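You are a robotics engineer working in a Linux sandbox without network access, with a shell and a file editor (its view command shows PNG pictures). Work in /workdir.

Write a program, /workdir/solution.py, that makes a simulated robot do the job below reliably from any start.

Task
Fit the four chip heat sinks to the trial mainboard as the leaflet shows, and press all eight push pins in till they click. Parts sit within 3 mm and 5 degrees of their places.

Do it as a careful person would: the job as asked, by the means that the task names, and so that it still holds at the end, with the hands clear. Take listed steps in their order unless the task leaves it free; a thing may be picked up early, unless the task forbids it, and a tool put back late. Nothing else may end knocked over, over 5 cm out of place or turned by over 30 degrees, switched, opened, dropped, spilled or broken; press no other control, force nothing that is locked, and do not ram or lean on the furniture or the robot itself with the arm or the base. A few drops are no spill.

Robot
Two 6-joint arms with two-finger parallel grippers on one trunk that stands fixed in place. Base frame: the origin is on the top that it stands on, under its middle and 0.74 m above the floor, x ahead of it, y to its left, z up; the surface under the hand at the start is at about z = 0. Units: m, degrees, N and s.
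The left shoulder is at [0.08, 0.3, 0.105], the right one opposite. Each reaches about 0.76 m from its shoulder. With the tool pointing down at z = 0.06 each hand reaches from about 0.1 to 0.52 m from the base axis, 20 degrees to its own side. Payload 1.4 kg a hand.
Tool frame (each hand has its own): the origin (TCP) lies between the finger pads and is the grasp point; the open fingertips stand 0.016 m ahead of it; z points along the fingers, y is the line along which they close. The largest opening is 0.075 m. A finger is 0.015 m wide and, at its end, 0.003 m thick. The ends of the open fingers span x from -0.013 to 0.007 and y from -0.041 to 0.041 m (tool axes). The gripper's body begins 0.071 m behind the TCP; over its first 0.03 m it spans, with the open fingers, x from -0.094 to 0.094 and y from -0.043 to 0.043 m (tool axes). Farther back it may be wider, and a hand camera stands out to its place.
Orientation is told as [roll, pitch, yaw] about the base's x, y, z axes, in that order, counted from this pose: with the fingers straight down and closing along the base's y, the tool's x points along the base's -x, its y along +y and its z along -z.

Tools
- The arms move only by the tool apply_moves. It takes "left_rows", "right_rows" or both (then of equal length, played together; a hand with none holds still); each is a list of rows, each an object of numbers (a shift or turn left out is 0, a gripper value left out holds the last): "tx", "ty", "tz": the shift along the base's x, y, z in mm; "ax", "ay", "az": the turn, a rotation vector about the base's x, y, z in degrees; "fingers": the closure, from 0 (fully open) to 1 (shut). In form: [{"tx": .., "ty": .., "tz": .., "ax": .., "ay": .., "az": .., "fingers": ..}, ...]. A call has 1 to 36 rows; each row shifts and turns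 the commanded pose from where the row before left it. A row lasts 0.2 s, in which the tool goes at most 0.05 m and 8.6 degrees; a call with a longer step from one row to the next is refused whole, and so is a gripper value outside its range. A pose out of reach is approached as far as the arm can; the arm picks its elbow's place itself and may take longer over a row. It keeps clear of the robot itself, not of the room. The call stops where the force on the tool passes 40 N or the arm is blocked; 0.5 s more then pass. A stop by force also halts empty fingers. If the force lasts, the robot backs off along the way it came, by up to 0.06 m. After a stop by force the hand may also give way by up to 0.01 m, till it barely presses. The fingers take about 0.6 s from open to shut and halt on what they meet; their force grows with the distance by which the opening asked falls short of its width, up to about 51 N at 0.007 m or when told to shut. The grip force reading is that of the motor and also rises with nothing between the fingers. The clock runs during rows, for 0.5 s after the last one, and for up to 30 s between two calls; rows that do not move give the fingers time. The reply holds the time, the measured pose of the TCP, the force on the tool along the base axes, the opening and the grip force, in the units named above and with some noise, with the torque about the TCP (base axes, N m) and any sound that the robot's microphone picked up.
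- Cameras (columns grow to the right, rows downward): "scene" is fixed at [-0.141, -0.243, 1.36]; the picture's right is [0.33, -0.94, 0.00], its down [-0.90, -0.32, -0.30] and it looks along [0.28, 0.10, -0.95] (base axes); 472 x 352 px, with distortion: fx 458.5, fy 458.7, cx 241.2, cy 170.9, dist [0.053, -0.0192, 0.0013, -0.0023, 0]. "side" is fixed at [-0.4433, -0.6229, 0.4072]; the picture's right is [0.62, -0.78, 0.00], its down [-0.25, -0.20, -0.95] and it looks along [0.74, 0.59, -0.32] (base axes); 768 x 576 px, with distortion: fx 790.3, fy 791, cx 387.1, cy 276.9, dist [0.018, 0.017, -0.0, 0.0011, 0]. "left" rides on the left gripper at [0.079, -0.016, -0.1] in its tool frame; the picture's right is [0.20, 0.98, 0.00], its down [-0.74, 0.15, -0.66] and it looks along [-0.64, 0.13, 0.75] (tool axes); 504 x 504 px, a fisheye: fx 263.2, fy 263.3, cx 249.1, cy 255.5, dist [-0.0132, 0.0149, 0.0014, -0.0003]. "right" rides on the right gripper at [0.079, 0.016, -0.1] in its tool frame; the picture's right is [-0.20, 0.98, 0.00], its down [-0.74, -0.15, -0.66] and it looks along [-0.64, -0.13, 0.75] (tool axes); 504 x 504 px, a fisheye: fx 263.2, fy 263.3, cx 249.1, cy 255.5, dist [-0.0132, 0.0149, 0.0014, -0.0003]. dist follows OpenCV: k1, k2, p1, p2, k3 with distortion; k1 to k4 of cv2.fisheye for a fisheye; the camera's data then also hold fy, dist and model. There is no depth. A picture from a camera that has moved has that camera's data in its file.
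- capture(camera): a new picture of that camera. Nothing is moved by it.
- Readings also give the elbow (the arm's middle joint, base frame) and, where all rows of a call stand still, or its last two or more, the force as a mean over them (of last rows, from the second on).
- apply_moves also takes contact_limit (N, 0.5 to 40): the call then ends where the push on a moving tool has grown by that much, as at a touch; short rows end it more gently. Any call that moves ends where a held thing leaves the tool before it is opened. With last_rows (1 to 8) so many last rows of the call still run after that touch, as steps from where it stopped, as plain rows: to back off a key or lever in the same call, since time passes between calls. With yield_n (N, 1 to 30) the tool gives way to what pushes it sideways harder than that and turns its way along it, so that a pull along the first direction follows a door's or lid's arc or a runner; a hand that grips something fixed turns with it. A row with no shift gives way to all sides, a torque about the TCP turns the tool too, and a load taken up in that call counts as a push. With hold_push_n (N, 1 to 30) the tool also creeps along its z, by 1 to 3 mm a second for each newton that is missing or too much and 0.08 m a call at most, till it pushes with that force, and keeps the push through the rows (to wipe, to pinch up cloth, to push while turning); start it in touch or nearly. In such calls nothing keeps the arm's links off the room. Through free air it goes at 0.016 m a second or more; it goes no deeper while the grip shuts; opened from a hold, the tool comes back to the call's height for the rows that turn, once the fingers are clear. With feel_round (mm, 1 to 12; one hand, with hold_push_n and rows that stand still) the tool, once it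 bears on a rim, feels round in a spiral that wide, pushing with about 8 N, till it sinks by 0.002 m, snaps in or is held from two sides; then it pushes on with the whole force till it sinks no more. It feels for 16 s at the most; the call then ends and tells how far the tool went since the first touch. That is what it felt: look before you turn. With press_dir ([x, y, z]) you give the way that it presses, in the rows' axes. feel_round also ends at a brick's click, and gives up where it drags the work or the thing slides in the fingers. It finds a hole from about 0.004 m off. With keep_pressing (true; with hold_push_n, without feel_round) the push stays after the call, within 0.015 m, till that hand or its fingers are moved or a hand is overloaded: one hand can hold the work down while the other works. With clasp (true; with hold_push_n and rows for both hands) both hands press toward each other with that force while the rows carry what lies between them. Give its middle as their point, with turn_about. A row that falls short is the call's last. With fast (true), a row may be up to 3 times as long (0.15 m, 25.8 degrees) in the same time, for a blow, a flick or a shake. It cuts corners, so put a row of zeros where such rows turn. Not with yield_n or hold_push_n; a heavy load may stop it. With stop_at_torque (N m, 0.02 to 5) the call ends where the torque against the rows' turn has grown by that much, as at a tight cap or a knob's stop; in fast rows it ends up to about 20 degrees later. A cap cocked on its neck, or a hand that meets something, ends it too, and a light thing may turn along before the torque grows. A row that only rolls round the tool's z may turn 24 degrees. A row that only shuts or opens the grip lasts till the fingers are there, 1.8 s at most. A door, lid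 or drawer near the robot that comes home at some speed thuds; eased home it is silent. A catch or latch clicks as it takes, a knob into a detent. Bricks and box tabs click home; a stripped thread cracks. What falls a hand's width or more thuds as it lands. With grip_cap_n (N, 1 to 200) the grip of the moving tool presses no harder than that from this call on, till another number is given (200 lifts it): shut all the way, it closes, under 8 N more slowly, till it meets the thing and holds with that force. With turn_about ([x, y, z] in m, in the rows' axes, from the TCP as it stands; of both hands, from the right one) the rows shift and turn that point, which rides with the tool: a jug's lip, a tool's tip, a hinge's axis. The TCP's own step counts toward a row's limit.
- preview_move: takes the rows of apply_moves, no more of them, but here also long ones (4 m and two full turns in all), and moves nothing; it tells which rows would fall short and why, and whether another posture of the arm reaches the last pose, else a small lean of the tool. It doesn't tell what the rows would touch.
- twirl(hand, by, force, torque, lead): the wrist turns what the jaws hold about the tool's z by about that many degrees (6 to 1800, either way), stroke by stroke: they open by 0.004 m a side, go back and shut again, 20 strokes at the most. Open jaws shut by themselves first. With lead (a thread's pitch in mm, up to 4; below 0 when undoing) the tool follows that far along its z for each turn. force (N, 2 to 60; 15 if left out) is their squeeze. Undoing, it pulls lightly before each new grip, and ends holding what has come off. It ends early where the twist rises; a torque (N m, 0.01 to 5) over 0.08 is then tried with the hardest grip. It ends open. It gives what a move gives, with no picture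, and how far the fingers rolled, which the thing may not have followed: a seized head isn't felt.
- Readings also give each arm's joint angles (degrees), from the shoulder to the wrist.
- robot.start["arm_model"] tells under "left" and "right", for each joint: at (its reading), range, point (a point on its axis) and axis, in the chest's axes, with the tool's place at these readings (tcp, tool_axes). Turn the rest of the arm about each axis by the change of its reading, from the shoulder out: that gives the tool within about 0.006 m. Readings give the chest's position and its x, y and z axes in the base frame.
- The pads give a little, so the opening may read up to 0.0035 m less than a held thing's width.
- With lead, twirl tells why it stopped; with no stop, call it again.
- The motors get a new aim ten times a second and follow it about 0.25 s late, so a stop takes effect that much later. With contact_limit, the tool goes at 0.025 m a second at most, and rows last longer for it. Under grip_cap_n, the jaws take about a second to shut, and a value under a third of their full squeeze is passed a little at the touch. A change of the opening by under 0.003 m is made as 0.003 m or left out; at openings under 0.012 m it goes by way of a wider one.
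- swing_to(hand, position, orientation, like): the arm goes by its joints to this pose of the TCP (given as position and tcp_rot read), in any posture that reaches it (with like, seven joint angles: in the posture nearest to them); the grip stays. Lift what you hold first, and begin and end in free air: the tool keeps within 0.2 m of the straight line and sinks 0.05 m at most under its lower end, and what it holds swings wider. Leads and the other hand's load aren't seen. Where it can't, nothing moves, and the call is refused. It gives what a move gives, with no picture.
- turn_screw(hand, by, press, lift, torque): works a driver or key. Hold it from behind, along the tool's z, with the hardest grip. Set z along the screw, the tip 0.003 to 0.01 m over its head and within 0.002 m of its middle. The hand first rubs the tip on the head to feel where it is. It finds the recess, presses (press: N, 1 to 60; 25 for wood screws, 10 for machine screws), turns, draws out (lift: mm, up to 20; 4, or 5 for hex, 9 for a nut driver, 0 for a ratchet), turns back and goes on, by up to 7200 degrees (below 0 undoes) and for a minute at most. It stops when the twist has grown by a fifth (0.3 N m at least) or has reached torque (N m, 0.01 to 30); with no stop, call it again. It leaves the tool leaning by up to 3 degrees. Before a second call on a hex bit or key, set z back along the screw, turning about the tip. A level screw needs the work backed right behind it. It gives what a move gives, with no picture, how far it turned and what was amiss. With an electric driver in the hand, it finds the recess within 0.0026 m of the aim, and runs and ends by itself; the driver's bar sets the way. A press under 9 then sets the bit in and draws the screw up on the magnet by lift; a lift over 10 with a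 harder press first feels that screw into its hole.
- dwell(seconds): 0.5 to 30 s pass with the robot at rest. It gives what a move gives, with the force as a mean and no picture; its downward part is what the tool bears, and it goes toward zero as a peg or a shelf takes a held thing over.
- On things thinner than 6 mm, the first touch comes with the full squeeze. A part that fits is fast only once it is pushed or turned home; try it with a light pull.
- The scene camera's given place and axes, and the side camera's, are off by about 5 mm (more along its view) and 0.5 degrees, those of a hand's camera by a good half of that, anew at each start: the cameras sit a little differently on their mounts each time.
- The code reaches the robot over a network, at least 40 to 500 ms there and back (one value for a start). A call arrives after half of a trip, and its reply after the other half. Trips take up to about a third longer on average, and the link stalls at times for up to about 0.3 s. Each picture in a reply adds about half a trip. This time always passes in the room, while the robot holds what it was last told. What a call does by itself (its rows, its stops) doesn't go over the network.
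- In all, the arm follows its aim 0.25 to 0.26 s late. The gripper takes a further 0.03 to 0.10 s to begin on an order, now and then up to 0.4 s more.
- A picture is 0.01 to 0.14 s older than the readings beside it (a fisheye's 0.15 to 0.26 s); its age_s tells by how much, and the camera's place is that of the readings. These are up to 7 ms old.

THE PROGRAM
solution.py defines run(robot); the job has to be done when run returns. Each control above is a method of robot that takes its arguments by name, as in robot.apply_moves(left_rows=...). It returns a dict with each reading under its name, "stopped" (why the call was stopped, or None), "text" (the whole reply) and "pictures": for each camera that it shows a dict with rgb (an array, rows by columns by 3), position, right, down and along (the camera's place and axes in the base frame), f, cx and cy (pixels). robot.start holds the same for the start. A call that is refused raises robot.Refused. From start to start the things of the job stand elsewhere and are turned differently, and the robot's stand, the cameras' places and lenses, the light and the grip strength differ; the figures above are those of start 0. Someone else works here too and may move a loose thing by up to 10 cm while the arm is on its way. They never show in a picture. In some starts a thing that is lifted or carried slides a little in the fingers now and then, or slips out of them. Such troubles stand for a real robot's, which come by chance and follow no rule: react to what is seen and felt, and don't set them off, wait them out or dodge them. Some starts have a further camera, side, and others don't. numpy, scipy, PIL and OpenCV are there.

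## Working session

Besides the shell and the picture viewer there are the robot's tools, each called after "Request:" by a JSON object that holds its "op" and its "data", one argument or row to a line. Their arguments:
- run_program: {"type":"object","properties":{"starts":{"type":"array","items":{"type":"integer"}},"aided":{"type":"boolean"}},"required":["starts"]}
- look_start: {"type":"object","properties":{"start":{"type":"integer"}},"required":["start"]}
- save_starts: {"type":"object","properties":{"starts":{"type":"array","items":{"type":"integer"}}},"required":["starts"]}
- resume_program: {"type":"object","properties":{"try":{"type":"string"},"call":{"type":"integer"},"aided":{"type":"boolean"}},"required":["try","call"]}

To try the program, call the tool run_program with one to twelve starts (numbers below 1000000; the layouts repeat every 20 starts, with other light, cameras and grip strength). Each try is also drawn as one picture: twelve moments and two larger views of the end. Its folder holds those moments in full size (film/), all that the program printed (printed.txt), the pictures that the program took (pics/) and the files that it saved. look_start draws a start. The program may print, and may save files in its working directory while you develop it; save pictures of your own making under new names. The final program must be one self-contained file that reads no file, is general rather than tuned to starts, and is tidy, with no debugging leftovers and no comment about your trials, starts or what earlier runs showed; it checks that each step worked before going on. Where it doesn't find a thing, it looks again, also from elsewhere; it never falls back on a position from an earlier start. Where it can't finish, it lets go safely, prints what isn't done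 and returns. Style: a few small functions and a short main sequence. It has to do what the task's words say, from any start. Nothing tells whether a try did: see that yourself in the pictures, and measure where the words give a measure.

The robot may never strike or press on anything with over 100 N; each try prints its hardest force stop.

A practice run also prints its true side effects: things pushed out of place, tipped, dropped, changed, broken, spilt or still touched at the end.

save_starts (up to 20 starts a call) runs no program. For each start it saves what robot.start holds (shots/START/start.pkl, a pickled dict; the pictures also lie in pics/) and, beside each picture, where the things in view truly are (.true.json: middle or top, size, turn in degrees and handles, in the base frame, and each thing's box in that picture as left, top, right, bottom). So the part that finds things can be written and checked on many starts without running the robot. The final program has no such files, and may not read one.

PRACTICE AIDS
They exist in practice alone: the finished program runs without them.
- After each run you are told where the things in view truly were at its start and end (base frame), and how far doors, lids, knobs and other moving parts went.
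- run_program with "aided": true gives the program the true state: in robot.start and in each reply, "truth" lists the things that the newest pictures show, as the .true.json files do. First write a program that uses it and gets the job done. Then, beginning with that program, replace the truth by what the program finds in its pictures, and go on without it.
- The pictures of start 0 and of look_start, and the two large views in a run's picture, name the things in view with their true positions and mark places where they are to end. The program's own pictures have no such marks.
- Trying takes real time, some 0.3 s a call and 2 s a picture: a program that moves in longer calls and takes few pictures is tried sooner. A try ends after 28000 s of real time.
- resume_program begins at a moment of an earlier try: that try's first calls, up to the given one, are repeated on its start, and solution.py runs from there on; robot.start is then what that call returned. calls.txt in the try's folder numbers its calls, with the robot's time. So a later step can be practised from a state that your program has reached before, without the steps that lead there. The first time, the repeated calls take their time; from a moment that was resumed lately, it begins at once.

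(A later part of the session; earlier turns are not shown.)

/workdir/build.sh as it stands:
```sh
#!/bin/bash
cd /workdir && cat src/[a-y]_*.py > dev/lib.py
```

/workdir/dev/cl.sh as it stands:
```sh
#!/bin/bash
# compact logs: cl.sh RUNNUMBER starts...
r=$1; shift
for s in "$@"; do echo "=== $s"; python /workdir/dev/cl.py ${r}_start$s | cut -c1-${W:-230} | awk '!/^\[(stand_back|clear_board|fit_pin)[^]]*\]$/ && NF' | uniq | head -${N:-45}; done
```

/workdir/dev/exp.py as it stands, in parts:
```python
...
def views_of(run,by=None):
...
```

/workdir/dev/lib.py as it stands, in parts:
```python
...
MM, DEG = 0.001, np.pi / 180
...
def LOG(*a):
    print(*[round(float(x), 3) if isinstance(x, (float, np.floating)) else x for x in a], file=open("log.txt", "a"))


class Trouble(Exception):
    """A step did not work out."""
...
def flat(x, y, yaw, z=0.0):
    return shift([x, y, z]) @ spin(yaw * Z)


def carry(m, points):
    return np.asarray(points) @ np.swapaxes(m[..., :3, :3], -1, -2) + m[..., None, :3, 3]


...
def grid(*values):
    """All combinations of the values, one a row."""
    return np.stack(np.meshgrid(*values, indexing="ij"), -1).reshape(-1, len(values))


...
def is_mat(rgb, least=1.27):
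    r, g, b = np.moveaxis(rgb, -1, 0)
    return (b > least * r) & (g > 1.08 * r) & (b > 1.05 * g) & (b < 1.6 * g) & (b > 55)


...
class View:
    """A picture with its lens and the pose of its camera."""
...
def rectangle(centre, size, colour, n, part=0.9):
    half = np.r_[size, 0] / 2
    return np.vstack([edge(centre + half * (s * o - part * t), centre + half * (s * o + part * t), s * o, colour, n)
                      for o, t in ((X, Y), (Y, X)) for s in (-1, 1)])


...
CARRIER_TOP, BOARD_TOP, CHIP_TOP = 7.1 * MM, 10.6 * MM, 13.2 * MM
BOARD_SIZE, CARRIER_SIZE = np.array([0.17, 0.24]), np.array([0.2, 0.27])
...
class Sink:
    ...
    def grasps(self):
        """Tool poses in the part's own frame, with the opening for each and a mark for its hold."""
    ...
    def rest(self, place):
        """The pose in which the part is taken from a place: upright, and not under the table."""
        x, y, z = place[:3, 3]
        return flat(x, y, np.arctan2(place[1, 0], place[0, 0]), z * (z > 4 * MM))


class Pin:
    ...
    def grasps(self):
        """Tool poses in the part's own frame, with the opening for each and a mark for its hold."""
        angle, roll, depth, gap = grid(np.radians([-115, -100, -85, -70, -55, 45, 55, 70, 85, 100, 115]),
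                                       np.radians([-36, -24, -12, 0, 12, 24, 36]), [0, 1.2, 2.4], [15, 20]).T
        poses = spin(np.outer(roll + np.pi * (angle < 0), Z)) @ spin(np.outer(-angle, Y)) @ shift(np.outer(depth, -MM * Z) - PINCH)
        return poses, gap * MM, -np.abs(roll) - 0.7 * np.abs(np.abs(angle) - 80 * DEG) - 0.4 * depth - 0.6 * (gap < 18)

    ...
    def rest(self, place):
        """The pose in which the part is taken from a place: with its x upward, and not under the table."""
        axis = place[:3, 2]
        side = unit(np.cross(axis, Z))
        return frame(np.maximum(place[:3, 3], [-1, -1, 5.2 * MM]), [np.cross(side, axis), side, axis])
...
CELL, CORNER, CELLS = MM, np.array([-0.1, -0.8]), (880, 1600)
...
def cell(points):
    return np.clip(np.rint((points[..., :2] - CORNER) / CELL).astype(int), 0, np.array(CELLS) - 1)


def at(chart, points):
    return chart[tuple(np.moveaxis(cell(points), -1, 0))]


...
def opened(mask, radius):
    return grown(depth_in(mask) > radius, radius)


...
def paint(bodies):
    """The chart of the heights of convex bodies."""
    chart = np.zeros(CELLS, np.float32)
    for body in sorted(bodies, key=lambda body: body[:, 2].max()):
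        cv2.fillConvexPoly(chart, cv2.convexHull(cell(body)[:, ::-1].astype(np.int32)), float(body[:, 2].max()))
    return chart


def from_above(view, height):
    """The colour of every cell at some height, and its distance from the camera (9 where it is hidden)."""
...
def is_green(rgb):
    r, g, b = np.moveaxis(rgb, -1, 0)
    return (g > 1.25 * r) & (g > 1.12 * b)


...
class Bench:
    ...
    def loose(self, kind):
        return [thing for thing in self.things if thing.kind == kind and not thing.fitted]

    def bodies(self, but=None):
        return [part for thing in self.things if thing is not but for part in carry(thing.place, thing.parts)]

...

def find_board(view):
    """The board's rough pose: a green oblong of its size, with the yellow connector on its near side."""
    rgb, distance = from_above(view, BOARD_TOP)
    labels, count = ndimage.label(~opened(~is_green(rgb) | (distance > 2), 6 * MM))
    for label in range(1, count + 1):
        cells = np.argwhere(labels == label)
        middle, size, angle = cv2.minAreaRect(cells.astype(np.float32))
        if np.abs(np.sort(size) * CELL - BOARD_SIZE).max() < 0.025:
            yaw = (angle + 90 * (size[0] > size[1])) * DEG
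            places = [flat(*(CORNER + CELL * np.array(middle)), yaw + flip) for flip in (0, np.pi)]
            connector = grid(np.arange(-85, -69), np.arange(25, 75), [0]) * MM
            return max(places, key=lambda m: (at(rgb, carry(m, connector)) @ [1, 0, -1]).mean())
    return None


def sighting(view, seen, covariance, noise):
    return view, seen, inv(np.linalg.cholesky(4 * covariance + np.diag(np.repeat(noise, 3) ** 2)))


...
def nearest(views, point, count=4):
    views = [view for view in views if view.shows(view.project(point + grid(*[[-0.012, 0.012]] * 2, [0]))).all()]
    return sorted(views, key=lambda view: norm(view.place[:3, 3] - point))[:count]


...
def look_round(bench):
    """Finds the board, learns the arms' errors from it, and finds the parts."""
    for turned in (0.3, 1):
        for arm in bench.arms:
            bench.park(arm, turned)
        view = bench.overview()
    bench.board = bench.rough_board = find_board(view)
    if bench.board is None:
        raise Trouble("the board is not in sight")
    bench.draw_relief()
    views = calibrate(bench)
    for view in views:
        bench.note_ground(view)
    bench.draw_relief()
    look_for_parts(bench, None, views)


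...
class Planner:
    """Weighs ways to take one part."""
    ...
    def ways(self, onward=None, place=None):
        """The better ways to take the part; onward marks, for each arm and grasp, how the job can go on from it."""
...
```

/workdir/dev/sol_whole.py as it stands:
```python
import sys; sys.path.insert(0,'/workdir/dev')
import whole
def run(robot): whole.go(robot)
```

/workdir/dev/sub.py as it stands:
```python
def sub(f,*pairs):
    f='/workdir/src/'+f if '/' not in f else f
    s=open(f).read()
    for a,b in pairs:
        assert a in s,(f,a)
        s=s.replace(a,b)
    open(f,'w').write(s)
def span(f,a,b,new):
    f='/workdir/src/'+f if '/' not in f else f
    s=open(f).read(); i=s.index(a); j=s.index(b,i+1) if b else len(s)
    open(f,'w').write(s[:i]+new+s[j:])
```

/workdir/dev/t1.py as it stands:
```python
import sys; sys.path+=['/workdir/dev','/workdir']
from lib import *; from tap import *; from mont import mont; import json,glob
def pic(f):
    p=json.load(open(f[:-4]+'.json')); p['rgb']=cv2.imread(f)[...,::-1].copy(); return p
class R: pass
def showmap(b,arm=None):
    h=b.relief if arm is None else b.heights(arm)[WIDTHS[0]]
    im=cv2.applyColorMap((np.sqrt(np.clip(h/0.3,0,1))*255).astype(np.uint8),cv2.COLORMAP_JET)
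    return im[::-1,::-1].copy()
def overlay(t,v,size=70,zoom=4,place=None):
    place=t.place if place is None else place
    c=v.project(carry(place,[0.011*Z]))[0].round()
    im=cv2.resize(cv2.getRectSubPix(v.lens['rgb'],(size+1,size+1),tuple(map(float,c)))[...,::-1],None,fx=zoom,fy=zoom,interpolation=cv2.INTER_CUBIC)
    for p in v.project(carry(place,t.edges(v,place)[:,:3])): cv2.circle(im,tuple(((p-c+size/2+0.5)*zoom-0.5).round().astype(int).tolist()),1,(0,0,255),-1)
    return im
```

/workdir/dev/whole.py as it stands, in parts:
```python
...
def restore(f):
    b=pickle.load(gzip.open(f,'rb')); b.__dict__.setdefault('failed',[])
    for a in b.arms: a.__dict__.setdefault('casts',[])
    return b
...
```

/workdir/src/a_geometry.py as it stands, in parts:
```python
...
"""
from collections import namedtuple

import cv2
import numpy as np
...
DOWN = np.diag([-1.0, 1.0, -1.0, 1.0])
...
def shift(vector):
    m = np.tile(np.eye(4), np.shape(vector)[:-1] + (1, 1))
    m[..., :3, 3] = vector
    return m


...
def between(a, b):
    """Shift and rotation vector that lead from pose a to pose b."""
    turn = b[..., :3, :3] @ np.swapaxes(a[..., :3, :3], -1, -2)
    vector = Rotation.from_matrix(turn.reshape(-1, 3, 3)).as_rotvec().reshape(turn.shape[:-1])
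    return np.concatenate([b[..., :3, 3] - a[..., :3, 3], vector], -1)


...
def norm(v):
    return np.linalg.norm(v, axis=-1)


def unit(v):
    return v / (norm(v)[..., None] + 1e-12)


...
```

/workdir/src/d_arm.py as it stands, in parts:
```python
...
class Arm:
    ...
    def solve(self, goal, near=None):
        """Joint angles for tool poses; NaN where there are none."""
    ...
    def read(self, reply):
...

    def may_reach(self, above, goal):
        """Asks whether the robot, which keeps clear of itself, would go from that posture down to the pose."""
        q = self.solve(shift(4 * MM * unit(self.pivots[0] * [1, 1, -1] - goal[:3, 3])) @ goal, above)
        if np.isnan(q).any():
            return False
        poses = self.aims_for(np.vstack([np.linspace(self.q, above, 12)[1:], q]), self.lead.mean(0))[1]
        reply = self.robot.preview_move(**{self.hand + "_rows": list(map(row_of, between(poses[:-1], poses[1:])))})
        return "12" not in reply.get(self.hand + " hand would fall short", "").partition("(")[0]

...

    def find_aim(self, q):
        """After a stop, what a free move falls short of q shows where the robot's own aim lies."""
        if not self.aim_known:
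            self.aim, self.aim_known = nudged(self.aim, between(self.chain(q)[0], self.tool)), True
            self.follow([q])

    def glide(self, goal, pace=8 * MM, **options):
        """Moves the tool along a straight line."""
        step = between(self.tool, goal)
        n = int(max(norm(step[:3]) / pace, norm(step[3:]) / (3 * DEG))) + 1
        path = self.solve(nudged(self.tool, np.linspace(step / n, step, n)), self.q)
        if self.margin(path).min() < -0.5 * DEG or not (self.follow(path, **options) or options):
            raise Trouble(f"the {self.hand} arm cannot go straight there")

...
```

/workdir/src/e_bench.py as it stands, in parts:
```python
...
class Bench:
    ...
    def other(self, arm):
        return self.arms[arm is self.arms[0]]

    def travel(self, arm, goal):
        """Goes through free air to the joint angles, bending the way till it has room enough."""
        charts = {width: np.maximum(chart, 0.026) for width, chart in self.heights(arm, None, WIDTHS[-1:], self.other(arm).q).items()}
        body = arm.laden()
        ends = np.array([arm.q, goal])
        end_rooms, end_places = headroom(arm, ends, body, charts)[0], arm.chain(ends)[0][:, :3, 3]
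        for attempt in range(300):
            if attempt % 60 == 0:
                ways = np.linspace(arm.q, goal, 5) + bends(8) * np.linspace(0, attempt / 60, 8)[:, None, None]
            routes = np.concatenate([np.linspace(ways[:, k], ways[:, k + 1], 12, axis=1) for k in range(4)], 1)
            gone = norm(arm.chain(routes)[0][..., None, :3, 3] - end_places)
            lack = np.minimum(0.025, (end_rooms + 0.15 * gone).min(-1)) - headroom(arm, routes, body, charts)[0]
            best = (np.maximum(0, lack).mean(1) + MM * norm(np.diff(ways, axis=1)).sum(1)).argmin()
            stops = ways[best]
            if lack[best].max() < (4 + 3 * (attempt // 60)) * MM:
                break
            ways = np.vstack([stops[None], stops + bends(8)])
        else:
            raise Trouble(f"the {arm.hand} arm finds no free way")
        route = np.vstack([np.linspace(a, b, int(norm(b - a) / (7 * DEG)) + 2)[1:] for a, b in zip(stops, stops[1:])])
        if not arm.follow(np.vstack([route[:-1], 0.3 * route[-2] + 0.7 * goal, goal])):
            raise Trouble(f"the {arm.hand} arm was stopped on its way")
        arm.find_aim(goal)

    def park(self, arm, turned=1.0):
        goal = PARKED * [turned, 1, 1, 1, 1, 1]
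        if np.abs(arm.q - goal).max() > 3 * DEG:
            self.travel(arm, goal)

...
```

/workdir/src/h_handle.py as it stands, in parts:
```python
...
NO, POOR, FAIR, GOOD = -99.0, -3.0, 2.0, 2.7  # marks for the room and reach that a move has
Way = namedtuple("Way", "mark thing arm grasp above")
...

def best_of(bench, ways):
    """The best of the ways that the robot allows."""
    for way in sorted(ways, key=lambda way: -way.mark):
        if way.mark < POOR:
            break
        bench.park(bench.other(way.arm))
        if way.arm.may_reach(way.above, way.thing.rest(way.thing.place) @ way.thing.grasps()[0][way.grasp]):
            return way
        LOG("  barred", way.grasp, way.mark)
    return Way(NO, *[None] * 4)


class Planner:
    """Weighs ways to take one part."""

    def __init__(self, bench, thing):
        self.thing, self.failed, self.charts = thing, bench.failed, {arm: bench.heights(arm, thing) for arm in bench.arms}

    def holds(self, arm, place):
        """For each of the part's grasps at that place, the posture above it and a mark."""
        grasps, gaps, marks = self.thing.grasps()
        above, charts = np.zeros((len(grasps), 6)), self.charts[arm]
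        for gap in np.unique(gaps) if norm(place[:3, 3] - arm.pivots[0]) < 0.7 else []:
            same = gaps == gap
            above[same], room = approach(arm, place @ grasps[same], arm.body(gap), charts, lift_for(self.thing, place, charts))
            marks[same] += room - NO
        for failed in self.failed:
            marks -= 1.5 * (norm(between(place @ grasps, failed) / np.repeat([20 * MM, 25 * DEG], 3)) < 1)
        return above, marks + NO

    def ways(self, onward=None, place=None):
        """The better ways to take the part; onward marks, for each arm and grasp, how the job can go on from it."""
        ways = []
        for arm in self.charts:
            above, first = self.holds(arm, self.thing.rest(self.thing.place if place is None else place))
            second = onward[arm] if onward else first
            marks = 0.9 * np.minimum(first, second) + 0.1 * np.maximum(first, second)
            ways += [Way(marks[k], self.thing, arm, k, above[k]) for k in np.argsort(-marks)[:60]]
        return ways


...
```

View /workdir/start0/pics/000_scene.png

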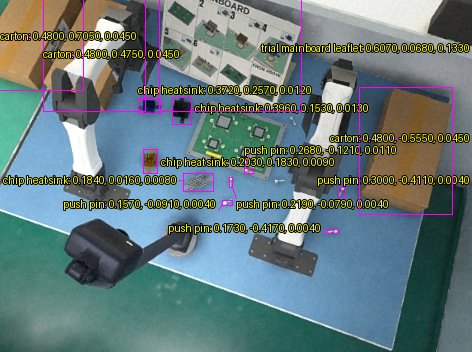

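```bash
cd /workdir && python - <<'E'
import sys; sys.path.insert(0,'dev')
from sub import *
span('f_calibrate.py','def find_board(view):','def sighting(','''def find_board(view):
    """The board's rough pose: a green oblong of its size on the mat, with the yellow connector on its near side."""
    rgb, distance = from_above(view, BOARD_TOP)
    labels, count = ndimage.label(~opened(~is_green(rgb) | (distance > 2), 6 * MM))
    around = rectangle(0 * Z, CARRIER_SIZE + 0.03, Z, 20)[:, :3]
    connector = grid(np.arange(-85, -69), np.arange(25, 75), [0]) * MM
    for label in range(1, count + 1):
        middle, size, angle = cv2.minAreaRect(np.argwhere(labels == label).astype(np.float32))
        yaw = (angle + 90 * (size[0] > size[1])) * DEG
        places = [flat(*(CORNER + CELL * np.array(middle)), yaw + flip) for flip in (0, np.pi)]
        if np.abs(np.sort(size) * CELL - BOARD_SIZE).max() < 0.025:
            LOG("board?", places[0][:2, 3], is_mat(at(rgb, carry(places[0], around)), 1.17).mean())
        if np.abs(np.sort(size) * CELL - BOARD_SIZE).max() < 0.025 and is_mat(at(rgb, carry(places[0], around)), 1.17).mean() > 0.4:
            return max(places, key=lambda m: (at(rgb, carry(m, connector)) @ [1, 0, -1]).mean())
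    raise Trouble("the board is not in sight")


''')
sub('f_calibrate.py')
sub('g_find.py',('''    if bench.board is None:
        raise Trouble("the board is not in sight")
''',''))
E
./build.sh; cat > dev/t19.py <<'E'
import sys; sys.path+=['/workdir/dev','/workdir']
from t1 import *
import lib,os
lib.LOG=lambda *a: print('   ',*a)
seen=set()
for r in sorted(glob.glob('/workdir/runs/*'),reverse=True):
    s=r.split('start')[-1]
    fs=sorted(glob.glob(r+'/pics/*_scene.png'))
    if s in seen or len(fs)<3 or not os.path.exists(r+'/rec.pkl'): continue
    seen.add(s); print(r[-11:])
    try: m=find_board(View(pic(fs[2]),[])); print('   ->',m[:2,3],np.arctan2(m[1,0],m[0,0])/DEG)
    except Trouble as e: print(e)
E
python dev/t19.py
```

```text
047_start46
    board? [0.36 0.26] 0.9875
   -> [0.36 0.26] -0.6030960082433978
047_start45
    board? [0.36 0.1 ] 1.0
   -> [0.36 0.1 ] 5.7286839722640526e-11
047_start44
    board? [0.31 0.15] 1.0
   -> [0.31 0.15] 5.7286839722640526e-11
047_start43
    board? [0.29 0.64] 0.075
    board? [ 0.31 -0.09] 0.9625
   -> [ 0.31 -0.09] 5.7286839722640526e-11
042_start27
    board? [0.32 0.1 ] 0.9875
   -> [0.32 0.1 ] -0.6986923217199558
042_start26
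    board? [0.37 0.26] 1.0
   -> [0.37 0.26] -0.5999374389074507
042_start25
    board? [0.36 0.09] 1.0
   -> [0.36 0.09] -0.44414520257934453
042_start24
    board? [0.3  0.14] 1.0
   -> [0.3  0.14] 0.0
042_start23
    board? [ 0.31 -0.1 ] 0.9625
   -> [ 0.31 -0.1 ] 0.0
042_start21
    board? [0.36 0.05] 0.95
   -> [0.36 0.05] -0.4658050536536062
/036_start7
    board? [0.32 0.11] 0.9875
   -> [0.32 0.11] 5.7286839722640526e-11
/036_start0
    board? [ 0.36 -0.05] 1.0
   -> [ 0.36 -0.05] 5.7286839722640526e-11
```

```bash
cd /workdir && python - <<'E'
import sys; sys.path.insert(0,'dev')
from sub import *
sub('f_calibrate.py',('''        if np.abs(np.sort(size) * CELL - BOARD_SIZE).max() < 0.025:
            LOG("board?", places[0][:2, 3], is_mat(at(rgb, carry(places[0], around)), 1.17).mean())
''',''))
sub('a_geometry.py',('from collections import namedtuple\n','from collections import namedtuple\nfrom contextlib import suppress\n'))
span('d_arm.py','    def may_reach(','        if np.isnan(q).any():','''    def may_reach(self, above, goal, spare):
        """Asks whether the robot, which keeps clear of itself, would go from that posture down to the pose and beyond."""
        q = self.solve(shift(spare * (unit((self.pivots[0] - goal[:3, 3]) * [1, 1, 0]) - Z)) @ goal, above)
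''')
span('d_arm.py','    def find_aim(','    def glide(','''    def anchor(self):
        """A stop, or a move that the robot cuts short, shifts its aim; a move by the joints sets it anew."""
        turn = Rotation.from_matrix((self.aim @ DOWN)[:3, :3]).as_euler("xyz", degrees=True)
        with suppress(self.robot.Refused):
            before = self.told
            self.read(self.robot.swing_to(hand=self.hand, position=self.aim[:3, 3].tolist(), orientation=turn.tolist(),
                                          like=self.reply[self.hand + "_joint angles"]))
            if norm(between(before, self.told)[:3]) > 1.5 * MM: LOG("anchor", self.aim_known, between(before, self.told) / np.repeat([MM, DEG], 3))
            self.aim_known = True

''')
sub('e_bench.py',('arm.find_aim(goal)','arm.anchor()'))
span('h_handle.py','def best_of(','class Planner','''def best_of(bench, ways):
    """The best of the ways that the robot allows; one that it barely allows is marked down."""
    best = Way(NO, *[None] * 4)
    for way in sorted(ways, key=lambda way: -way.mark):
        if way.mark < max(POOR, best.mark):
            break
        bench.park(bench.other(way.arm))
        goal = way.thing.rest(way.thing.place) @ way.thing.grasps()[0][way.grasp]
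        if way.arm.may_reach(way.above, goal, 6.5 * MM):
            return way
        if best.mark < POOR and way.arm.may_reach(way.above, goal, 1.5 * MM):
            best = way._replace(mark=max(POOR, way.mark - 1.5))
        LOG("  barred", way.grasp, way.mark)
    return best


''')
E
./build.sh; cp dev/sol_whole.py solution.py; python -c "
import sys; sys.path.insert(0,'dev'); import lib"; grep -n "swing_to" -r runs/051_start46/solution.py | head
```

```text
8:        r=show(d,robot.swing_to(hand='left',position=(P+d).tolist(),orientation=O,like=J))
```

Request:
{"op": "run_program", "data": {
  "starts": [43,46],
  "aided": true
}}

```text
start 43: the program ran to its end; ended at 1613 s after 1731 calls; force stops 0; side effects: none; picture: runs/052_start43/film.png
truly, at the start (base frame, m): chip heat sink middle [0.152, -0.056, 0.013], turned 92.0 degrees; chip heat sink middle [0.329, 0.072, 0.009], turned 19.0 degrees; chip heat sink middle [0.31, 0.209, 0.012], turned -163.0 degrees; chip heat sink middle [0.172, 0.107, 0.008], turned 49.0 degrees; push pin middle [0.145, -0.315, 0.004], turned -17.0 degrees; push pin middle [0.341, -0.267, 0.004], turned 100.0 degrees; push pin middle [0.439, -0.276, 0.004], turned 4.0 degrees; push pin middle [0.343, -0.11, 0.015], turned -36.0 degrees; push pin middle [0.359, -0.325, 0.004], turned -175.0 degrees; push pin middle [0.132, -0.198, 0.004], turned -152.0 degrees; push pin middle [0.165, -0.409, 0.004], turned -67.0 degrees; push pin middle [0.16, -0.242, 0.004], turned -105.0 degrees; carton middle [0.43, 0.425, 0.045], turned 0.0 degrees; trial mainboard leaflet middle [0.576, -0.072, 0.133], turned -92.0 degrees; carton middle [0.43, -0.605, 0.045], turned 0.0 degrees; carton middle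 [0.43, 0.655, 0.045], turned 0.0 degrees
truly, at the end (base frame, m): chip heat sink middle [0.35, -0.042, 0.026], turned 90.0 degrees; chip heat sink middle [0.352, -0.16, 0.022], turned 90.0 degrees; chip heat sink middle [0.268, -0.036, 0.025], turned 90.0 degrees; chip heat sink middle [0.27, -0.154, 0.021], turned 90.0 degrees; push pin middle [0.145, -0.315, 0.004], turned -17.0 degrees; push pin middle [0.27, -0.067, 0.021], turned 165.0 degrees; push pin middle [0.356, -0.127, 0.021], turned -46.0 degrees; push pin middle [0.359, -0.08, 0.021], turned 112.0 degrees; push pin middle [0.341, -0.004, 0.021], turned 127.0 degrees; push pin middle [0.266, -0.005, 0.021], turned -173.0 degrees; push pin middle [0.348, -0.193, 0.021], turned 112.0 degrees; push pin middle [0.27, -0.196, 0.021], turned 81.0 degrees; carton middle [0.43, -0.605, 0.045], turned 0.0 degrees; carton middle [0.43, 0.655, 0.045], turned 0.0 degrees; carton middle [0.43, 0.425, 0.045], turned 0.0 degrees
7 troubles; Not fitted: 1 of the pins

start 46: the program ran to its end; ended at 1477 s after 778 calls; force stops 0; side effects: none; picture: runs/052_start46/film.png
truly, at the start (base frame, m): chip heat sink middle [0.123, 0.435, 0.013], turned 131.0 degrees; chip heat sink middle [0.353, 0.571, 0.009], turned -85.0 degrees; chip heat sink middle [0.277, 0.459, 0.012], turned 117.0 degrees; chip heat sink middle [0.185, 0.226, 0.008], turned -111.0 degrees; push pin middle [0.117, -0.025, 0.004], turned 28.0 degrees; push pin middle [0.179, 0.001, 0.004], turned 158.0 degrees; push pin middle [0.563, 0.073, 0.004], turned -10.0 degrees; push pin middle [0.244, 0.176, 0.004], turned -23.0 degrees; push pin middle [0.439, -0.09, 0.004], turned 158.0 degrees; push pin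 middle [0.357, 0.075, 0.005], turned 41.0 degrees; push pin middle [0.252, 0.04, 0.004], turned 26.0 degrees; push pin middle [0.381, 0.013, 0.004], turned 80.0 degrees; carton middle [0.48, -0.255, 0.045], turned 0.0 degrees; trial mainboard leaflet middle [0.587, 0.364, 0.133], turned -80.0 degrees; carton middle [0.607, -0.35, 0.51], turned -90.0 degrees
truly, at the end (base frame, m): chip heat sink middle [0.4, 0.308, 0.026], turned 90.0 degrees; chip heat sink middle [0.402, 0.19, 0.022], turned -90.0 degrees; chip heat sink middle [0.318, 0.314, 0.025], turned 90.0 degrees; chip heat sink middle [0.32, 0.196, 0.021], turned -90.0 degrees; push pin middle [0.32, 0.283, 0.021], turned 74.0 degrees; push pin middle [0.409, 0.27, 0.021], turned 164.0 degrees; push pin middle [0.121, 0.016, 0.004], turned 157.0 degrees; push pin middle [0.316, 0.345, 0.021], turned 37.0 degrees; push pin middle [0.406, 0.223, 0.021], turned 128.0 degrees; push pin middle [0.398, 0.157, 0.021], turned -120.0 degrees; push pin middle [0.391, 0.346, 0.021], turned 157.0 degrees; carton middle [0.48, 0.775, 0.045], turned 0.0 degrees
10 troubles; Not fitted: 2 of the pins
```

```bash
cd /workdir && N=70 dev/cl.sh 052 43 46; grep -c anchor runs/052_start4*/log.txt
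```

```text
=== 43
anchor True [-0.6 -1.2 -1.6 -0.39 0.1 0. ] rms0.49/10 rms0.62/20 Fpin:0.95 Fpin:0.95 Fpin:0.94 Fpin:0.93 Fpin:0.92 Fpin:0.88 Fpin:0.88 Fpin:0.81 Fblack:0.53 Fgold:0.57 Fblue:0.65 Fsilver:0.50
 pick pin r #105 m2.8 @332,-114,17 s1.00/0.97 h9:-2.6,9.5 SET m3.6 @240,105
 pick black l #193 m3.5 @147,-52,1 s0.84/0.70 h49:-0.3,19.5 seat m3.6 ih0.84(-0.0,-0.2,-0°) |L-2.0 ok0.81(-0.2,0.2,0.2,1°)
 pick gold r #193 m3.1 @324,77,1 s0.87/0.78 h39:1.3,19.9 seat m3.3 ih0.86(0.1,-0.2,1°) |L-0.1 ok0.84(0.1,0.5,0.3,0°)
 pick blue l #193 m2.5 @304,215,-1 s0.82/0.56 d-0.6,0.4,-1.6 h35:-0.2,18.9 seat m1.6 ih0.74(-0.5,0.4,-1°) |L-1.4 ok0.63(0.2,-0.4,-0.3,1°)
anchor True [-0.4 -0.8 -1.5 -0.2 0.04 0. ]
 pick silver r #187 m3.7 @166,111,2 s0.95/0.53 h33:0.6,19.6 seat m3.3 ih0.75(-0.7,-0.1,0°) |L-0.2 ok0.85(0.1,0.4,-0.4,0°)
 pick pin r #355 m1.8 @367,-320,5 s1.00/0.92 h9:-2.5,11.2 sw85 ih1.00 P27°(-2.0,9.6)
  ins m1.6 @31,96 e90 |5.2 3.0 -1.9/12N*
 pick pin l #313 m2.7 @240,105,7 s1.00/0.59 d-0.1,1.5,1.6 h8:-3.2,12.5 sw70 ih1.00 P27°(-1.7,13.0)
  ins m2.6 @49,20 e60 |4.7~5 2.7 -2.8/12N*
 pick pin r #355 m2.7 @434,-282,4 s0.00/0.02 moved-4,1
TROUBLE the pin part is no longer where it was
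search ['pin'] [ 0.43 -0.28 0. ] Fpin:0.92
 pick pin r #355 m2.7 @135,-190,7 s0.88/0.92 h8:-1.8,10.2
TROUBLE the right arm was stopped on its way
[stand_back 409] SET m2.9 @100,-70
anchor False [-4.9 -0.2 -1.6 -1.37 -0.19 -1.86]
search ['pin'] [ 0.1 -0.07 0.01] Fpin:0.75
 pick pin r #355 m2.7 @97,-79,8 s0.88/0.85 h9:-2.2,9.8 sw85 ih1.00 P30°(-1.6,9.4)
  ins m2.6 @-44,95 e102 |12.1 |7.1 5.3 4.3/14N 0.4/17N*
 pick pin r #355 m1.8 @339,-273,4 s1.00/0.86 h8:-1.8,11.3 sw85 ih1.00 P27°(-0.7,9.5)
  ins m1.6 @-40,33 e116 |6.8 4.4 -0.3/12N*
[fit_pin 531]bbbbbbbbbbbbbbbbbbb
 pick pin r #103 m3.6 @157,-397,6 s0.94/0.71 h8:-2.4,11.3 SET m2.7 @100,-70
 pick pin l #355 m2.7 @100,-69,5
anchor True [-0.4 1.5 -1. 0.22 0.02 -0.01] s0.91/0.47 h8:-1.9,11.8 sw85 ih0.94 P29°(-0.4,11.5)
  ins m2.9 @38,-93 e29 |7.7 2.9~6 0.2~4 -5.0/15N*
[fit_pin 638]bbbbbbbbbbbbbbbbbbbbbbbbbbbbbbbbbb
 pick pin r #103 m3.6 @382,-371,1 s1.00/0.71 moved4,1 h9:-2.0,11.0 SET m2.7 @100,-70
 pick pin l #355 m2.7 @101,-70,5 s0.97/0.40 h8:-2.7,11.1 sw85 ih1.00 P30°(-1.3,10.6)
  ins m3.7 @46,-27 e65 |5.2 2.7 -2.4/13N*
[fit_pin 775]bbbbbbbbbbbbbbbbbbbbbbbbbbbbbbbbbbbbbbbbbbbbb
 pick pin r #21 m2.4 @146,-233,4 s1.00/0.53 h9:-4.2,12.1 SET m3.3 @100,-70
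 pick pin l #355 m3.3 @100,-70,6 s0.94/0.37 h8:-1.7,11.6 sw85 ih1.00 P31°(-0.5,11.4)
  ins m3.3 @-40,-96 e62 |5.4 2.0 0.6/13N -4.5/16N*
[fit_pin 928]bbbbbbbbbbbbbbbbbbbbbbbbbbbbbbbbbbbbbbbbbbbbbbbbbbbbbbbbbbbbbbbbbbbbbbbbbbbbbbbb
TROUBLE the pin part cannot be taken where it lies
[fit_pin 1091]bbbbbbbbbbbbbbbbbbbbbbbbbbbbbbbbbbbbbbbbbbbbbbbbbbbbbbbbbbbbbbbbbbbbbbbbbbbbbbbb
TROUBLE the pin part cannot be taken where it lies
[fit_pin 1251]bbbbbbbbbbbbbbbbbbbbbbbbbbbbbbbbbbbbbbbbbbbbbbbbbbbbbbbbbbbbbbbbbbbbbbbbbbbbbbbb
TROUBLE the pin part cannot be taken where it lies
[fit_pin 1411]bbbbbbbbbbbbbbbbbbbbbbbbbbbbbbbbbbbbbbbbbbbbbbbbbbbbbbbbbbbbbbbbbbbbbbbbbbbbbbbb
TROUBLE the pin part cannot be taken where it lies
[fit_pin 1571]bbbbbbbbbbbbbbbbbbbbbbbbbbbbbbbbbbbbbbbbbbbbbbbbbbbbbbbbbbbbbbbbbbbbbbbbbbbbbbbb
TROUBLE the pin part cannot be taken where it lies
=== 46
 rms0.56/10
anchor True [-0.1 0.5 -2.9 -0.25 0.62 0.05] rms0.58/20
anchor True [ 0.5 -1.8 0.6 -0.1 -0.02 0. ] Fpin:0.93 Fpin:0.93 Fpin:0.89 Fpin:0.86 Fpin:0.85 Fpin:0.80 Fpin:0.77 Fpin:0.57 Fblack:0.66 Fgold:0.79 Fblue:0.52 Fsilver:0.59
 pick black l #193 m3.4 @124,440,-1 s0.82/0.69 d-0.4,-1.6,9.2
TROUBLE the fingers do not get down round the black part
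anchor False [1.5 4.1 3.3 0.72 0.03 0.26]
search ['black'] [ 0.12 0.44 -0. ]
anchor True [ 0.2 1. 1.5 0.29 -0.07 -0. ] Fblack:0.69
 pick black l #79 m3.4 @124,441,2 s0.81/0.75 d-0.6,-0.8,7.5
TROUBLE the fingers do not get down round the black part
anchor True [-0.5 0.9 -9.5 -0.39 0.09 0. ]
search ['black'] [0.12 0.44 0. ] Fblack:0.72
 pick black l #97 m3.0 @123,440,0 s0.89/0.65 d-0.9,-1.5,1.7 h49:3.8,23.3 seat m3.7
anchor True [ 1.8 -0.8 -1.8 -0.29 -0.26 0.04] ih0.85(-0.1,-1.0,0°) |L-1.1 ok0.68(0.2,0.5,-0.7,0°)
 pick gold l #85 m3.2 @353,577,-0 s0.93/0.84 h39:1.1,19.2 seat m3.3 ih0.89(0.2,0.2,-1°) |L-0.8 ok0.83(-0.1,0.5,0.5,0°)
 pick blue l #37 m2.7 @278,464,-0 s0.82/0.54 h35:3.2,20.3 seat m3.3 ih0.84(-1.4,-0.6,-1°) |L0.2 ok0.63(0.7,0.1,0.4,2°)
 pick silver l #79 m3.7 @186,231,1 s0.88/0.50 h33:0.2,19.1 seat m3.7 ih0.79(-0.7,-0.6,-0°) |L0.1 ok0.86(-0.3,-0.5,0.4,0°)
 pick pin l #355 m2.7 @242,40,8 s0.91/0.79 h9:-2.3,10.5 sw85 ih1.00 P31°(-0.7,9.5)
  ins m2.3 @31,96 e121 |10.5 |5.7 4.2/12N 3.0/14N 1.3/18N ih1.00(-0.7,-0.4,3°) P34°(-1.4,9.1)
  ins m2.4 @31,96 e125 |11.4 |6.2 4.7 -0.1/12N*
 pick pin l #313 m2.7 @186,14,7 s0.97/0.83 h9:-2.9,10.9 sw70 ih1.00 P26°(-1.5,10.2)
  ins m2.6 @49,20 e114 |6.0 4.4 3.4/14N -0.7/17N*
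 pick pin l #313 m2.7 @241,170,6 s1.00/0.82 h9:-2.6,11.5 sw70 ih1.00 P30°(-1.6,10.7)
  ins m2.6 @-44,95 e134 |7.4 5.6/12N 0.9/14N*
 pick pin l #103 m3.6 @109,-26,7 s0.91/0.92 h8:-2.1,10.2 SET m2.7 @170,35
 pick pin l #355 m2.7 @170,34,6 s1.00/0.42 h8:-1.6,11.1 sw85 ih1.00 P26°(0.2,10.3)
  ins m2.6 @-40,33 e116 |6.5 4.5 0.2*
 pick pin l #189 m2.9 @552,80,7 s0.94/0.75 h8:-2.3,11.2 SET m2.6 @135,35
 pick pin l #271 m2.6 @135,36,9 s0.67/0.59 moved-2,-5
TROUBLE the left arm cannot go straight there
search ['pin'] [0.13 0.04 0.01] Fpin:0.62
 pick pin l #443 m2.3 @451,-89,5 s1.00/0.66 h8:-1.8,13.3 SET m2.7 @135,35 d7.0,-10.4,8.0
TROUBLE something is in the way of the pin part
[stand_back 600] SET m3.6 @205,-35
search ['pin'] [ 0.21 -0.04 0.01]
anchor True [-1.4 0.7 0.2 0.1 -0.02 0.3 ] Fpin:0.85
 pick pin l #355 m2.7 @207,-33,7 s1.00/0.88 h9:-2.2,10.5 sw85 ih1.00 P26°(-1.2,9.0)
  ins m2.6 @46,-27 e114 |6.2 4.1 -0.5*
 pick pin l #126 m0.2 @352,71,9 s0.96/0.72 d-0.3,-0.2,3.7
TROUBLE the fingers do not get down round the pin part
search ['pin'] [0.35 0.07 0.01] Fpin:0.63
 pick pin l #142 m-0.3 @359,74,3 s0.77/0.85 moved-4,-2 h8:-2.5,13.9 SET m3.3 @135,-0
 pick pin l #313 m3.3 @135,-1,5 s1.00/0.78 h8:-2.6,12.1 sw70 ih1.00 P25°(-1.4,11.3)
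  ins m3.3 @38,-93 e86 |6.0 4.1 2.7/13N -1.4/14N*
TROUBLE the pin part cannot be taken where it lies
runs/052_start43/log.txt:4
runs/052_start46/log.txt:7
```

```bash
cd /workdir && ls runs/052_start46 runs/052_start43 | tr '\n' ' '; echo; grep -n "reach\|block\|itself\|short" runs/052_start46/tap.txt | grep -v preview | cut -c1-420; echo; grep -n "reach\|block\|itself\|short" runs/052_start43/tap.txt | grep -v preview | cut -c1-420; grep preview runs/052_start43/tap.txt | tail -3 | cut -c1-700; cat runs/051_start46/solution.py | head -5
```

```text
runs/052_start43: calls.txt ck_1091.gz ck_1251.gz ck_1411.gz ck_157.gz ck_1571.gz ck_1731.gz ck_175.gz ck_201.gz ck_224.gz ck_252.gz ck_277.gz ck_321.gz ck_371.gz ck_378.gz ck_394.gz ck_409.gz ck_434.gz ck_483.gz ck_531.gz ck_638.gz ck_775.gz ck_928.gz film film.png log.txt pics printed.txt rec.pkl solution.py tap.txt  runs/052_start46: calls.txt ck_158.gz ck_173.gz ck_185.gz ck_200.gz ck_212.gz ck_234.gz ck_258.gz ck_281.gz ck_306.gz ck_377.gz ck_423.gz ck_469.gz ck_538.gz ck_563.gz ck_578.gz ck_600.gz ck_628.gz ck_677.gz ck_686.gz ck_705.gz ck_775.gz ck_778.gz film film.png log.txt pics printed.txt rec.pkl solution.py tap.txt 
173:173 apply_moves {'left_rows': 6, 'contact_limit': 25} None [0.1146, 0.438, 0.0331] [-1.1, 0.3, 0.7] 0.0641 0.1 ["left hand out of reach, approached as far as the arm can: row 4 (row 4: the arm would meet the robot's body; short by 0.003 m and 0.0 degrees)"]

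409:409 apply_moves {'right_rows': 26} None [0.1431, -0.1591, 0.0619] [-1.1, 1.6, -0.2] 0.0084 58.1 ["right hand out of reach, approached as far as the arm can: row 7 (row 7: the arm would meet the robot's body; short by 0.006 m and 4.0 degrees)"]
1729 preview_move {'right_rows': 12} None None None None None ["right hand would fall short: row 10, 11, 12 (row 10: the arm would meet the robot's body; short by 0.008 m and 4.0 degrees; no clear posture reaches the last pose from here; it does with the tool turned by [-19.0, 23.0, 6.0] degrees about the base axes)"]
1730 preview_move {'right_rows': 12} None None None None None ["right hand would fall short: row 10, 11, 12 (row 10: the arm would meet the robot's body; short by 0.005 m and 3.0 degrees; no clear posture reaches the last pose from here; it does with the tool turned by [-20.0, 22.0, 1.0] degrees about the base axes)"]
1731 preview_move {'right_rows': 12} None None None None None ["right hand would fall short: row 10, 11, 12 (row 10: the arm would meet the robot's body; short by 0.005 m and 3.0 degrees; no clear posture reaches the last pose from here; it does with the tool turned by [-20.0, 22.0, 1.0] degrees about the base axes)"]
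import sys; sys.path.insert(0,'/workdir/dev')
from whole import *
def run(robot):
    def show(t,r): LOG(t,r['clock'],r['left_position'],r['left_tcp_rot'],r['left_joint angles'],words(r)); return r
    r=show('up',robot.apply_moves(left_rows=[{'tz':20,'tx':20}]*4+STILL*2))
```

```bash
cd /workdir && ls runs/052_start46/film; python - <<'E'
import cv2,glob
fs=sorted(glob.glob('/workdir/runs/052_start46/pics/*_scene.png'))
a=cv2.imread(fs[2]); b=cv2.imread(sorted(glob.glob('/workdir/runs/052_start43/pics/*_scene.png'))[2])
import numpy as np
cv2.imwrite('o.png',cv2.resize(np.hstack([a,b]),None,fx=1.6,fy=1.6,interpolation=cv2.INTER_CUBIC))
E
```

```text
00_0s.png
01_39s.png
02_79s.png
03_136s.png
04_229s.png
05_344s.png
06_526s.png
07_686s.png
08_846s.png
09_1047s.png
10_1228s.png
11_1477s.png
```

View /workdir/o.png

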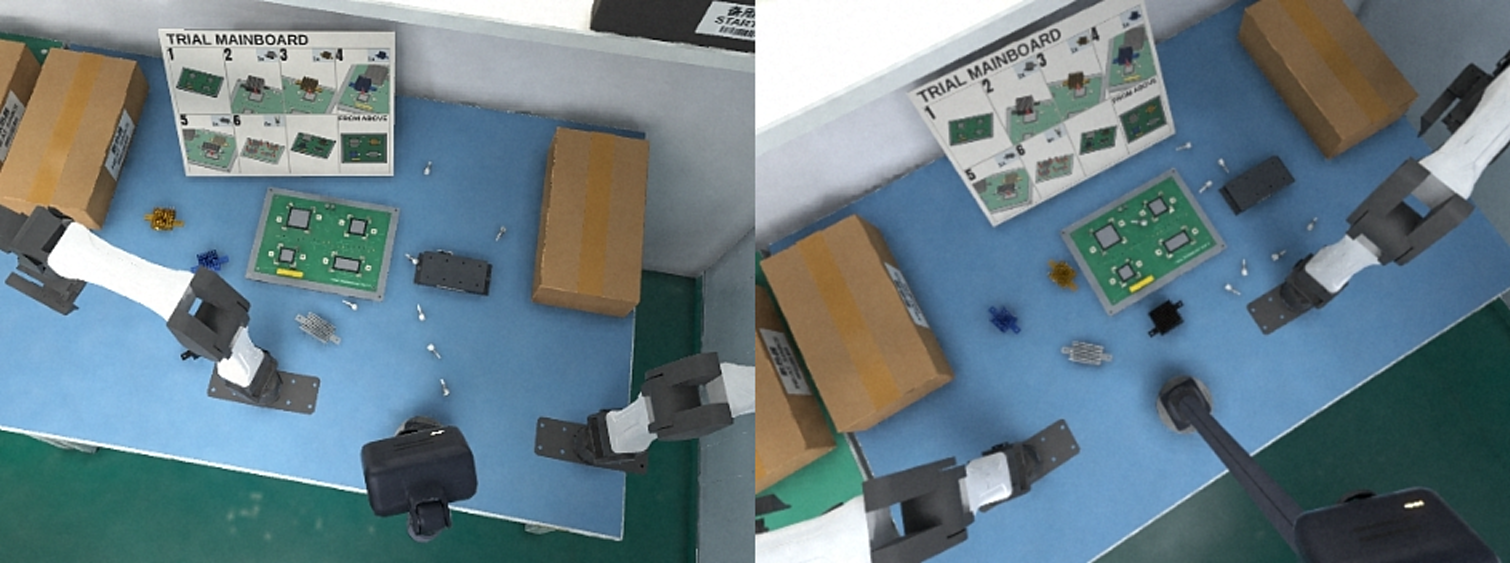

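```bash
cd /workdir && cat > dev/t20.py <<'E'
import sys; sys.path+=['/workdir/dev','/workdir']
from whole import *; from t1 import *
run,ck=sys.argv[1:3]
b=restore(f'/workdir/runs/{run}/ck_{ck}.gz')
vs=list(views_of('/workdir/runs/'+run,'survey board_views'))
ims=[]
for t in b.loose('pin'):
    print(t.place[:3,3]/MM,t.place[:3,2])
    w=sorted(Planner(b,t).ways(),key=lambda w:-w.mark)[:3]; print([(x.arm.hand,x.grasp,round(x.mark,1)) for x in w])
    row=[overlay(t,v,110,3) for v in nearest(vs,t.place[:3,3],3)]
    c=cell(t.place[:3,3]); m=cv2.applyColorMap((np.sqrt(np.clip(np.maximum(b.relief,paint(b.bodies()))/0.1,0,1))*255).astype(np.uint8),cv2.COLORMAP_JET)[c[0]-55:c[0]+56,c[1]-55:c[1]+56][::-1,::-1]
    row+=[np.zeros_like(row[0])]*(3-len(row))
    ims.append(np.hstack(row+[cv2.resize(m,row[0].shape[:2],interpolation=cv2.INTER_NEAREST)]))
cv2.imwrite('o.png',np.vstack(ims))
E
python dev/t20.py 052_start46 775
```

```text
[380.85   7.18   4.88] [ 0.16  0.99 -0.06]
[('left', np.int64(355), np.float64(-99.1)), ('left', np.int64(103), np.float64(-99.1)), ('right', np.int64(355), np.float64(-99.1))]
[417.   174.53  21.03] [ 0.82  0.28 -0.5 ]
[('left', np.int64(355), np.float64(-99.1)), ('left', np.int64(103), np.float64(-99.1)), ('right', np.int64(355), np.float64(-99.1))]
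```

View /workdir/o.png

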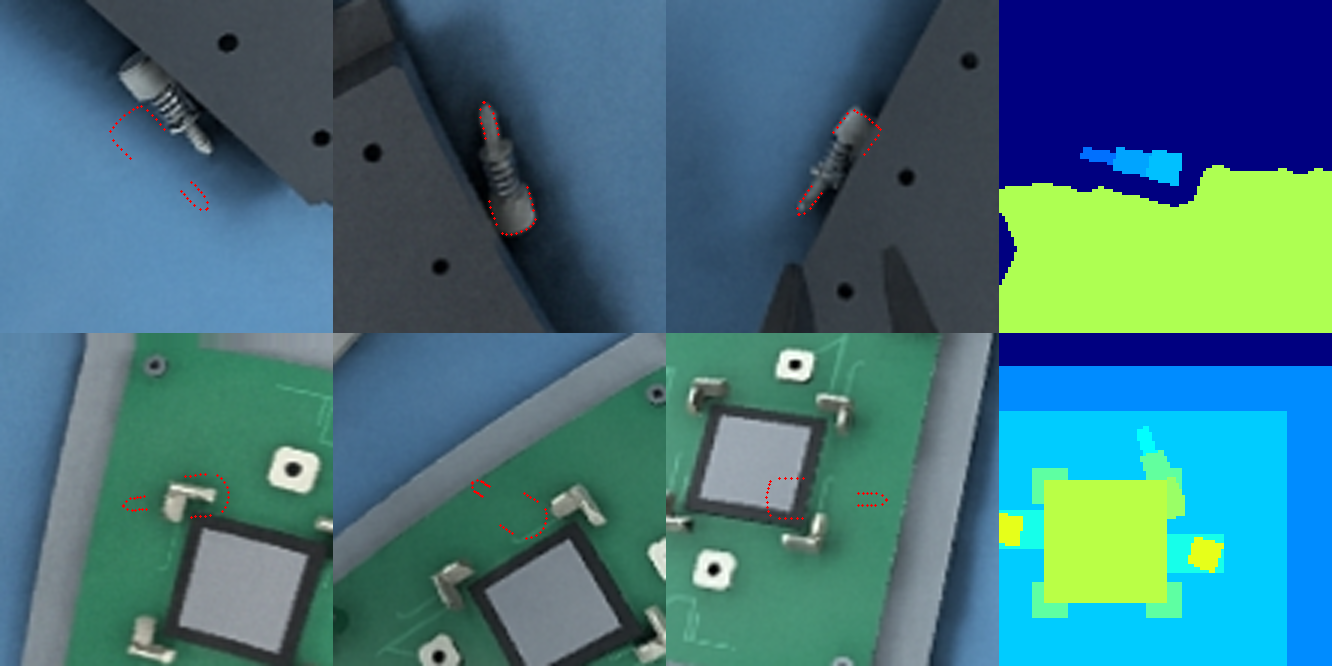

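```bash
cd /workdir && sed -n '548,600p' runs/052_start46/tap.txt | cut -c1-150 | grep -v preview | awk 'NR<16 || NR>38'; cat > dev/t21.py <<'E'
import sys; sys.path+=['/workdir/dev','/workdir']
from whole import *; from t1 import *
run,a,z=sys.argv[1],int(sys.argv[2]),int(sys.argv[3])
ims=[]
for v in views_of('/workdir/runs/'+run):
    if a<=v.r['n']<=z:
        im=v.lens['rgb'][...,::-1].copy(); cv2.putText(im,f"{v.r['n']} {v.r['by'][0]}",(5,20),0,0.6,(0,255,255),2); ims.append(im)
n=int(sys.argv[4]) if len(sys.argv)>4 else 3
ims+=[0*ims[0]]*(-len(ims)%n)
cv2.imwrite('o.png',cv2.resize(np.vstack([np.hstack(ims[k:k+n]) for k in range(0,len(ims),n)]),None,fx=3/n if n>3 else 1,fy=3/n if n>3 else 1,interpolation=cv2.INTER_AREA))
E
python dev/t21.py 052_start46 555 600
```

```text
548 apply_moves {'left_rows': 3} None [0.5441, 0.0718, 0.0281] [-3.2, 1.8, -2.3] 0.0203 0.1 []
549 apply_moves {'left_rows': 6, 'contact_limit': 25} None [0.5442, 0.0708, 0.0182] [3.2, -1.4, 4.3] 0.0203 0.2 []
550 apply_moves {'left_rows': 2, 'grip_cap_n': 200} None [0.5442, 0.0707, 0.0182] [2.1, -1.3, 3.3] 0.0084 54.1 []
551 apply_moves {'left_rows': 6} None [0.5444, 0.071, 0.0505] [-4.5, 1.6, -0.3] 0.0084 53.5 []
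552 apply_moves {'left_rows': 27} None [0.139, 0.0354, 0.0481] [1.8, -1.5, 1.2] 0.0084 54.3 []
553 swing_to {'hand': 'left', 'position': [0.1364098948348032, 0.03523371671816487, 0.049452078455184796], 'orientation': [0.17072681861018182, -29.56
554 apply_moves {'left_rows': 6} None [0.1391, 0.0368, 0.0244] [-0.5, -0.4, 1.2] 0.0084 53.9 []
555 apply_moves {'left_rows': 5, 'contact_limit': 25} None [0.1388, 0.0375, 0.0189] [-0.1, 0.1, 5.7] 0.0084 53.5 []
556 apply_moves {'left_rows': 2} None [0.1385, 0.0373, 0.0191] [0.1, -0.3, 0.9] 0.0084 53.5 []
557 apply_moves {'left_rows': 2, 'grip_cap_n': 200} None [0.1384, 0.0374, 0.0192] [-0.1, 0.0, -0.7] 0.0174 0.2 []
558 apply_moves {'left_rows': 6} None [0.1393, 0.0381, 0.0489] [-1.1, -1.3, -1.4] 0.0174 0.0 []
560 apply_moves {'left_rows': 2, 'grip_cap_n': 200} None [0.1402, 0.0381, 0.0495] [-0.1, -1.3, -1.5] 0.0203 0.0 []
561 apply_moves {'left_rows': 28} None [0.1392, 0.0341, 0.0465] [-0.4, -0.2, 1.6] 0.0203 0.0 []
562 swing_to {'hand': 'left', 'position': [0.13885582749719008, 0.03444190520239976, 0.04401833378970827], 'orientation': [2.0465175352557825, 28.2668
563 capture {'camera': 'left'} None None None None None 
588 apply_moves {'left_rows': 6} None [0.4434, -0.0945, 0.0527] [0.8, -1.3, 0.2] 0.0084 54.3 []
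589 apply_moves {'left_rows': 23} None [0.1344, 0.0357, 0.0516] [1.5, -1.7, 1.3] 0.0084 54.0 []
590 swing_to {'hand': 'left', 'position': [0.1326654426072653, 0.0353782873118757, 0.051231310628425654], 'orientation': [0.33014917383688897, -30.629
591 apply_moves {'left_rows': 6} None [0.1369, 0.0346, 0.028] [-0.4, 0.1, 3.0] 0.0084 53.7 []
592 apply_moves {'left_rows': 3} None [0.1361, 0.0346, 0.0278] [-0.9, 1.1, 3.1] 0.0084 54.4 []
593 apply_moves {'left_rows': 3} None [0.1364, 0.0339, 0.0275] [0.0, 2.4, 1.5] 0.0084 53.9 []
594 apply_moves {'left_rows': 3} None [0.1359, 0.0337, 0.0275] [-0.8, 1.4, 1.9] 0.0084 54.5 []
595 apply_moves {'left_rows': 3} None [0.1354, 0.034, 0.0278] [0.5, 0.7, -0.6] 0.0084 54.4 []
596 apply_moves {'left_rows': 3} None [0.1358, 0.0342, 0.0276] [-0.9, 1.6, 1.6] 0.0084 53.8 []
597 apply_moves {'left_rows': 3} None [0.136, 0.0341, 0.0274] [-1.0, 1.5, 0.8] 0.0084 53.9 []
598 apply_moves {'left_rows': 3} None [0.1355, 0.0338, 0.0273] [-0.9, 1.8, 1.9] 0.0084 54.0 []
599 apply_moves {'left_rows': 3} None [0.1359, 0.0341, 0.0277] [0.9, -0.3, 0.6] 0.0084 53.6 []
600 apply_moves {'left_rows': 6, 'contact_limit': 25} None [0.1411, 0.0262, 0.0272] [1.6, 0.9, 5.9] 0.0084 54.1 []
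```

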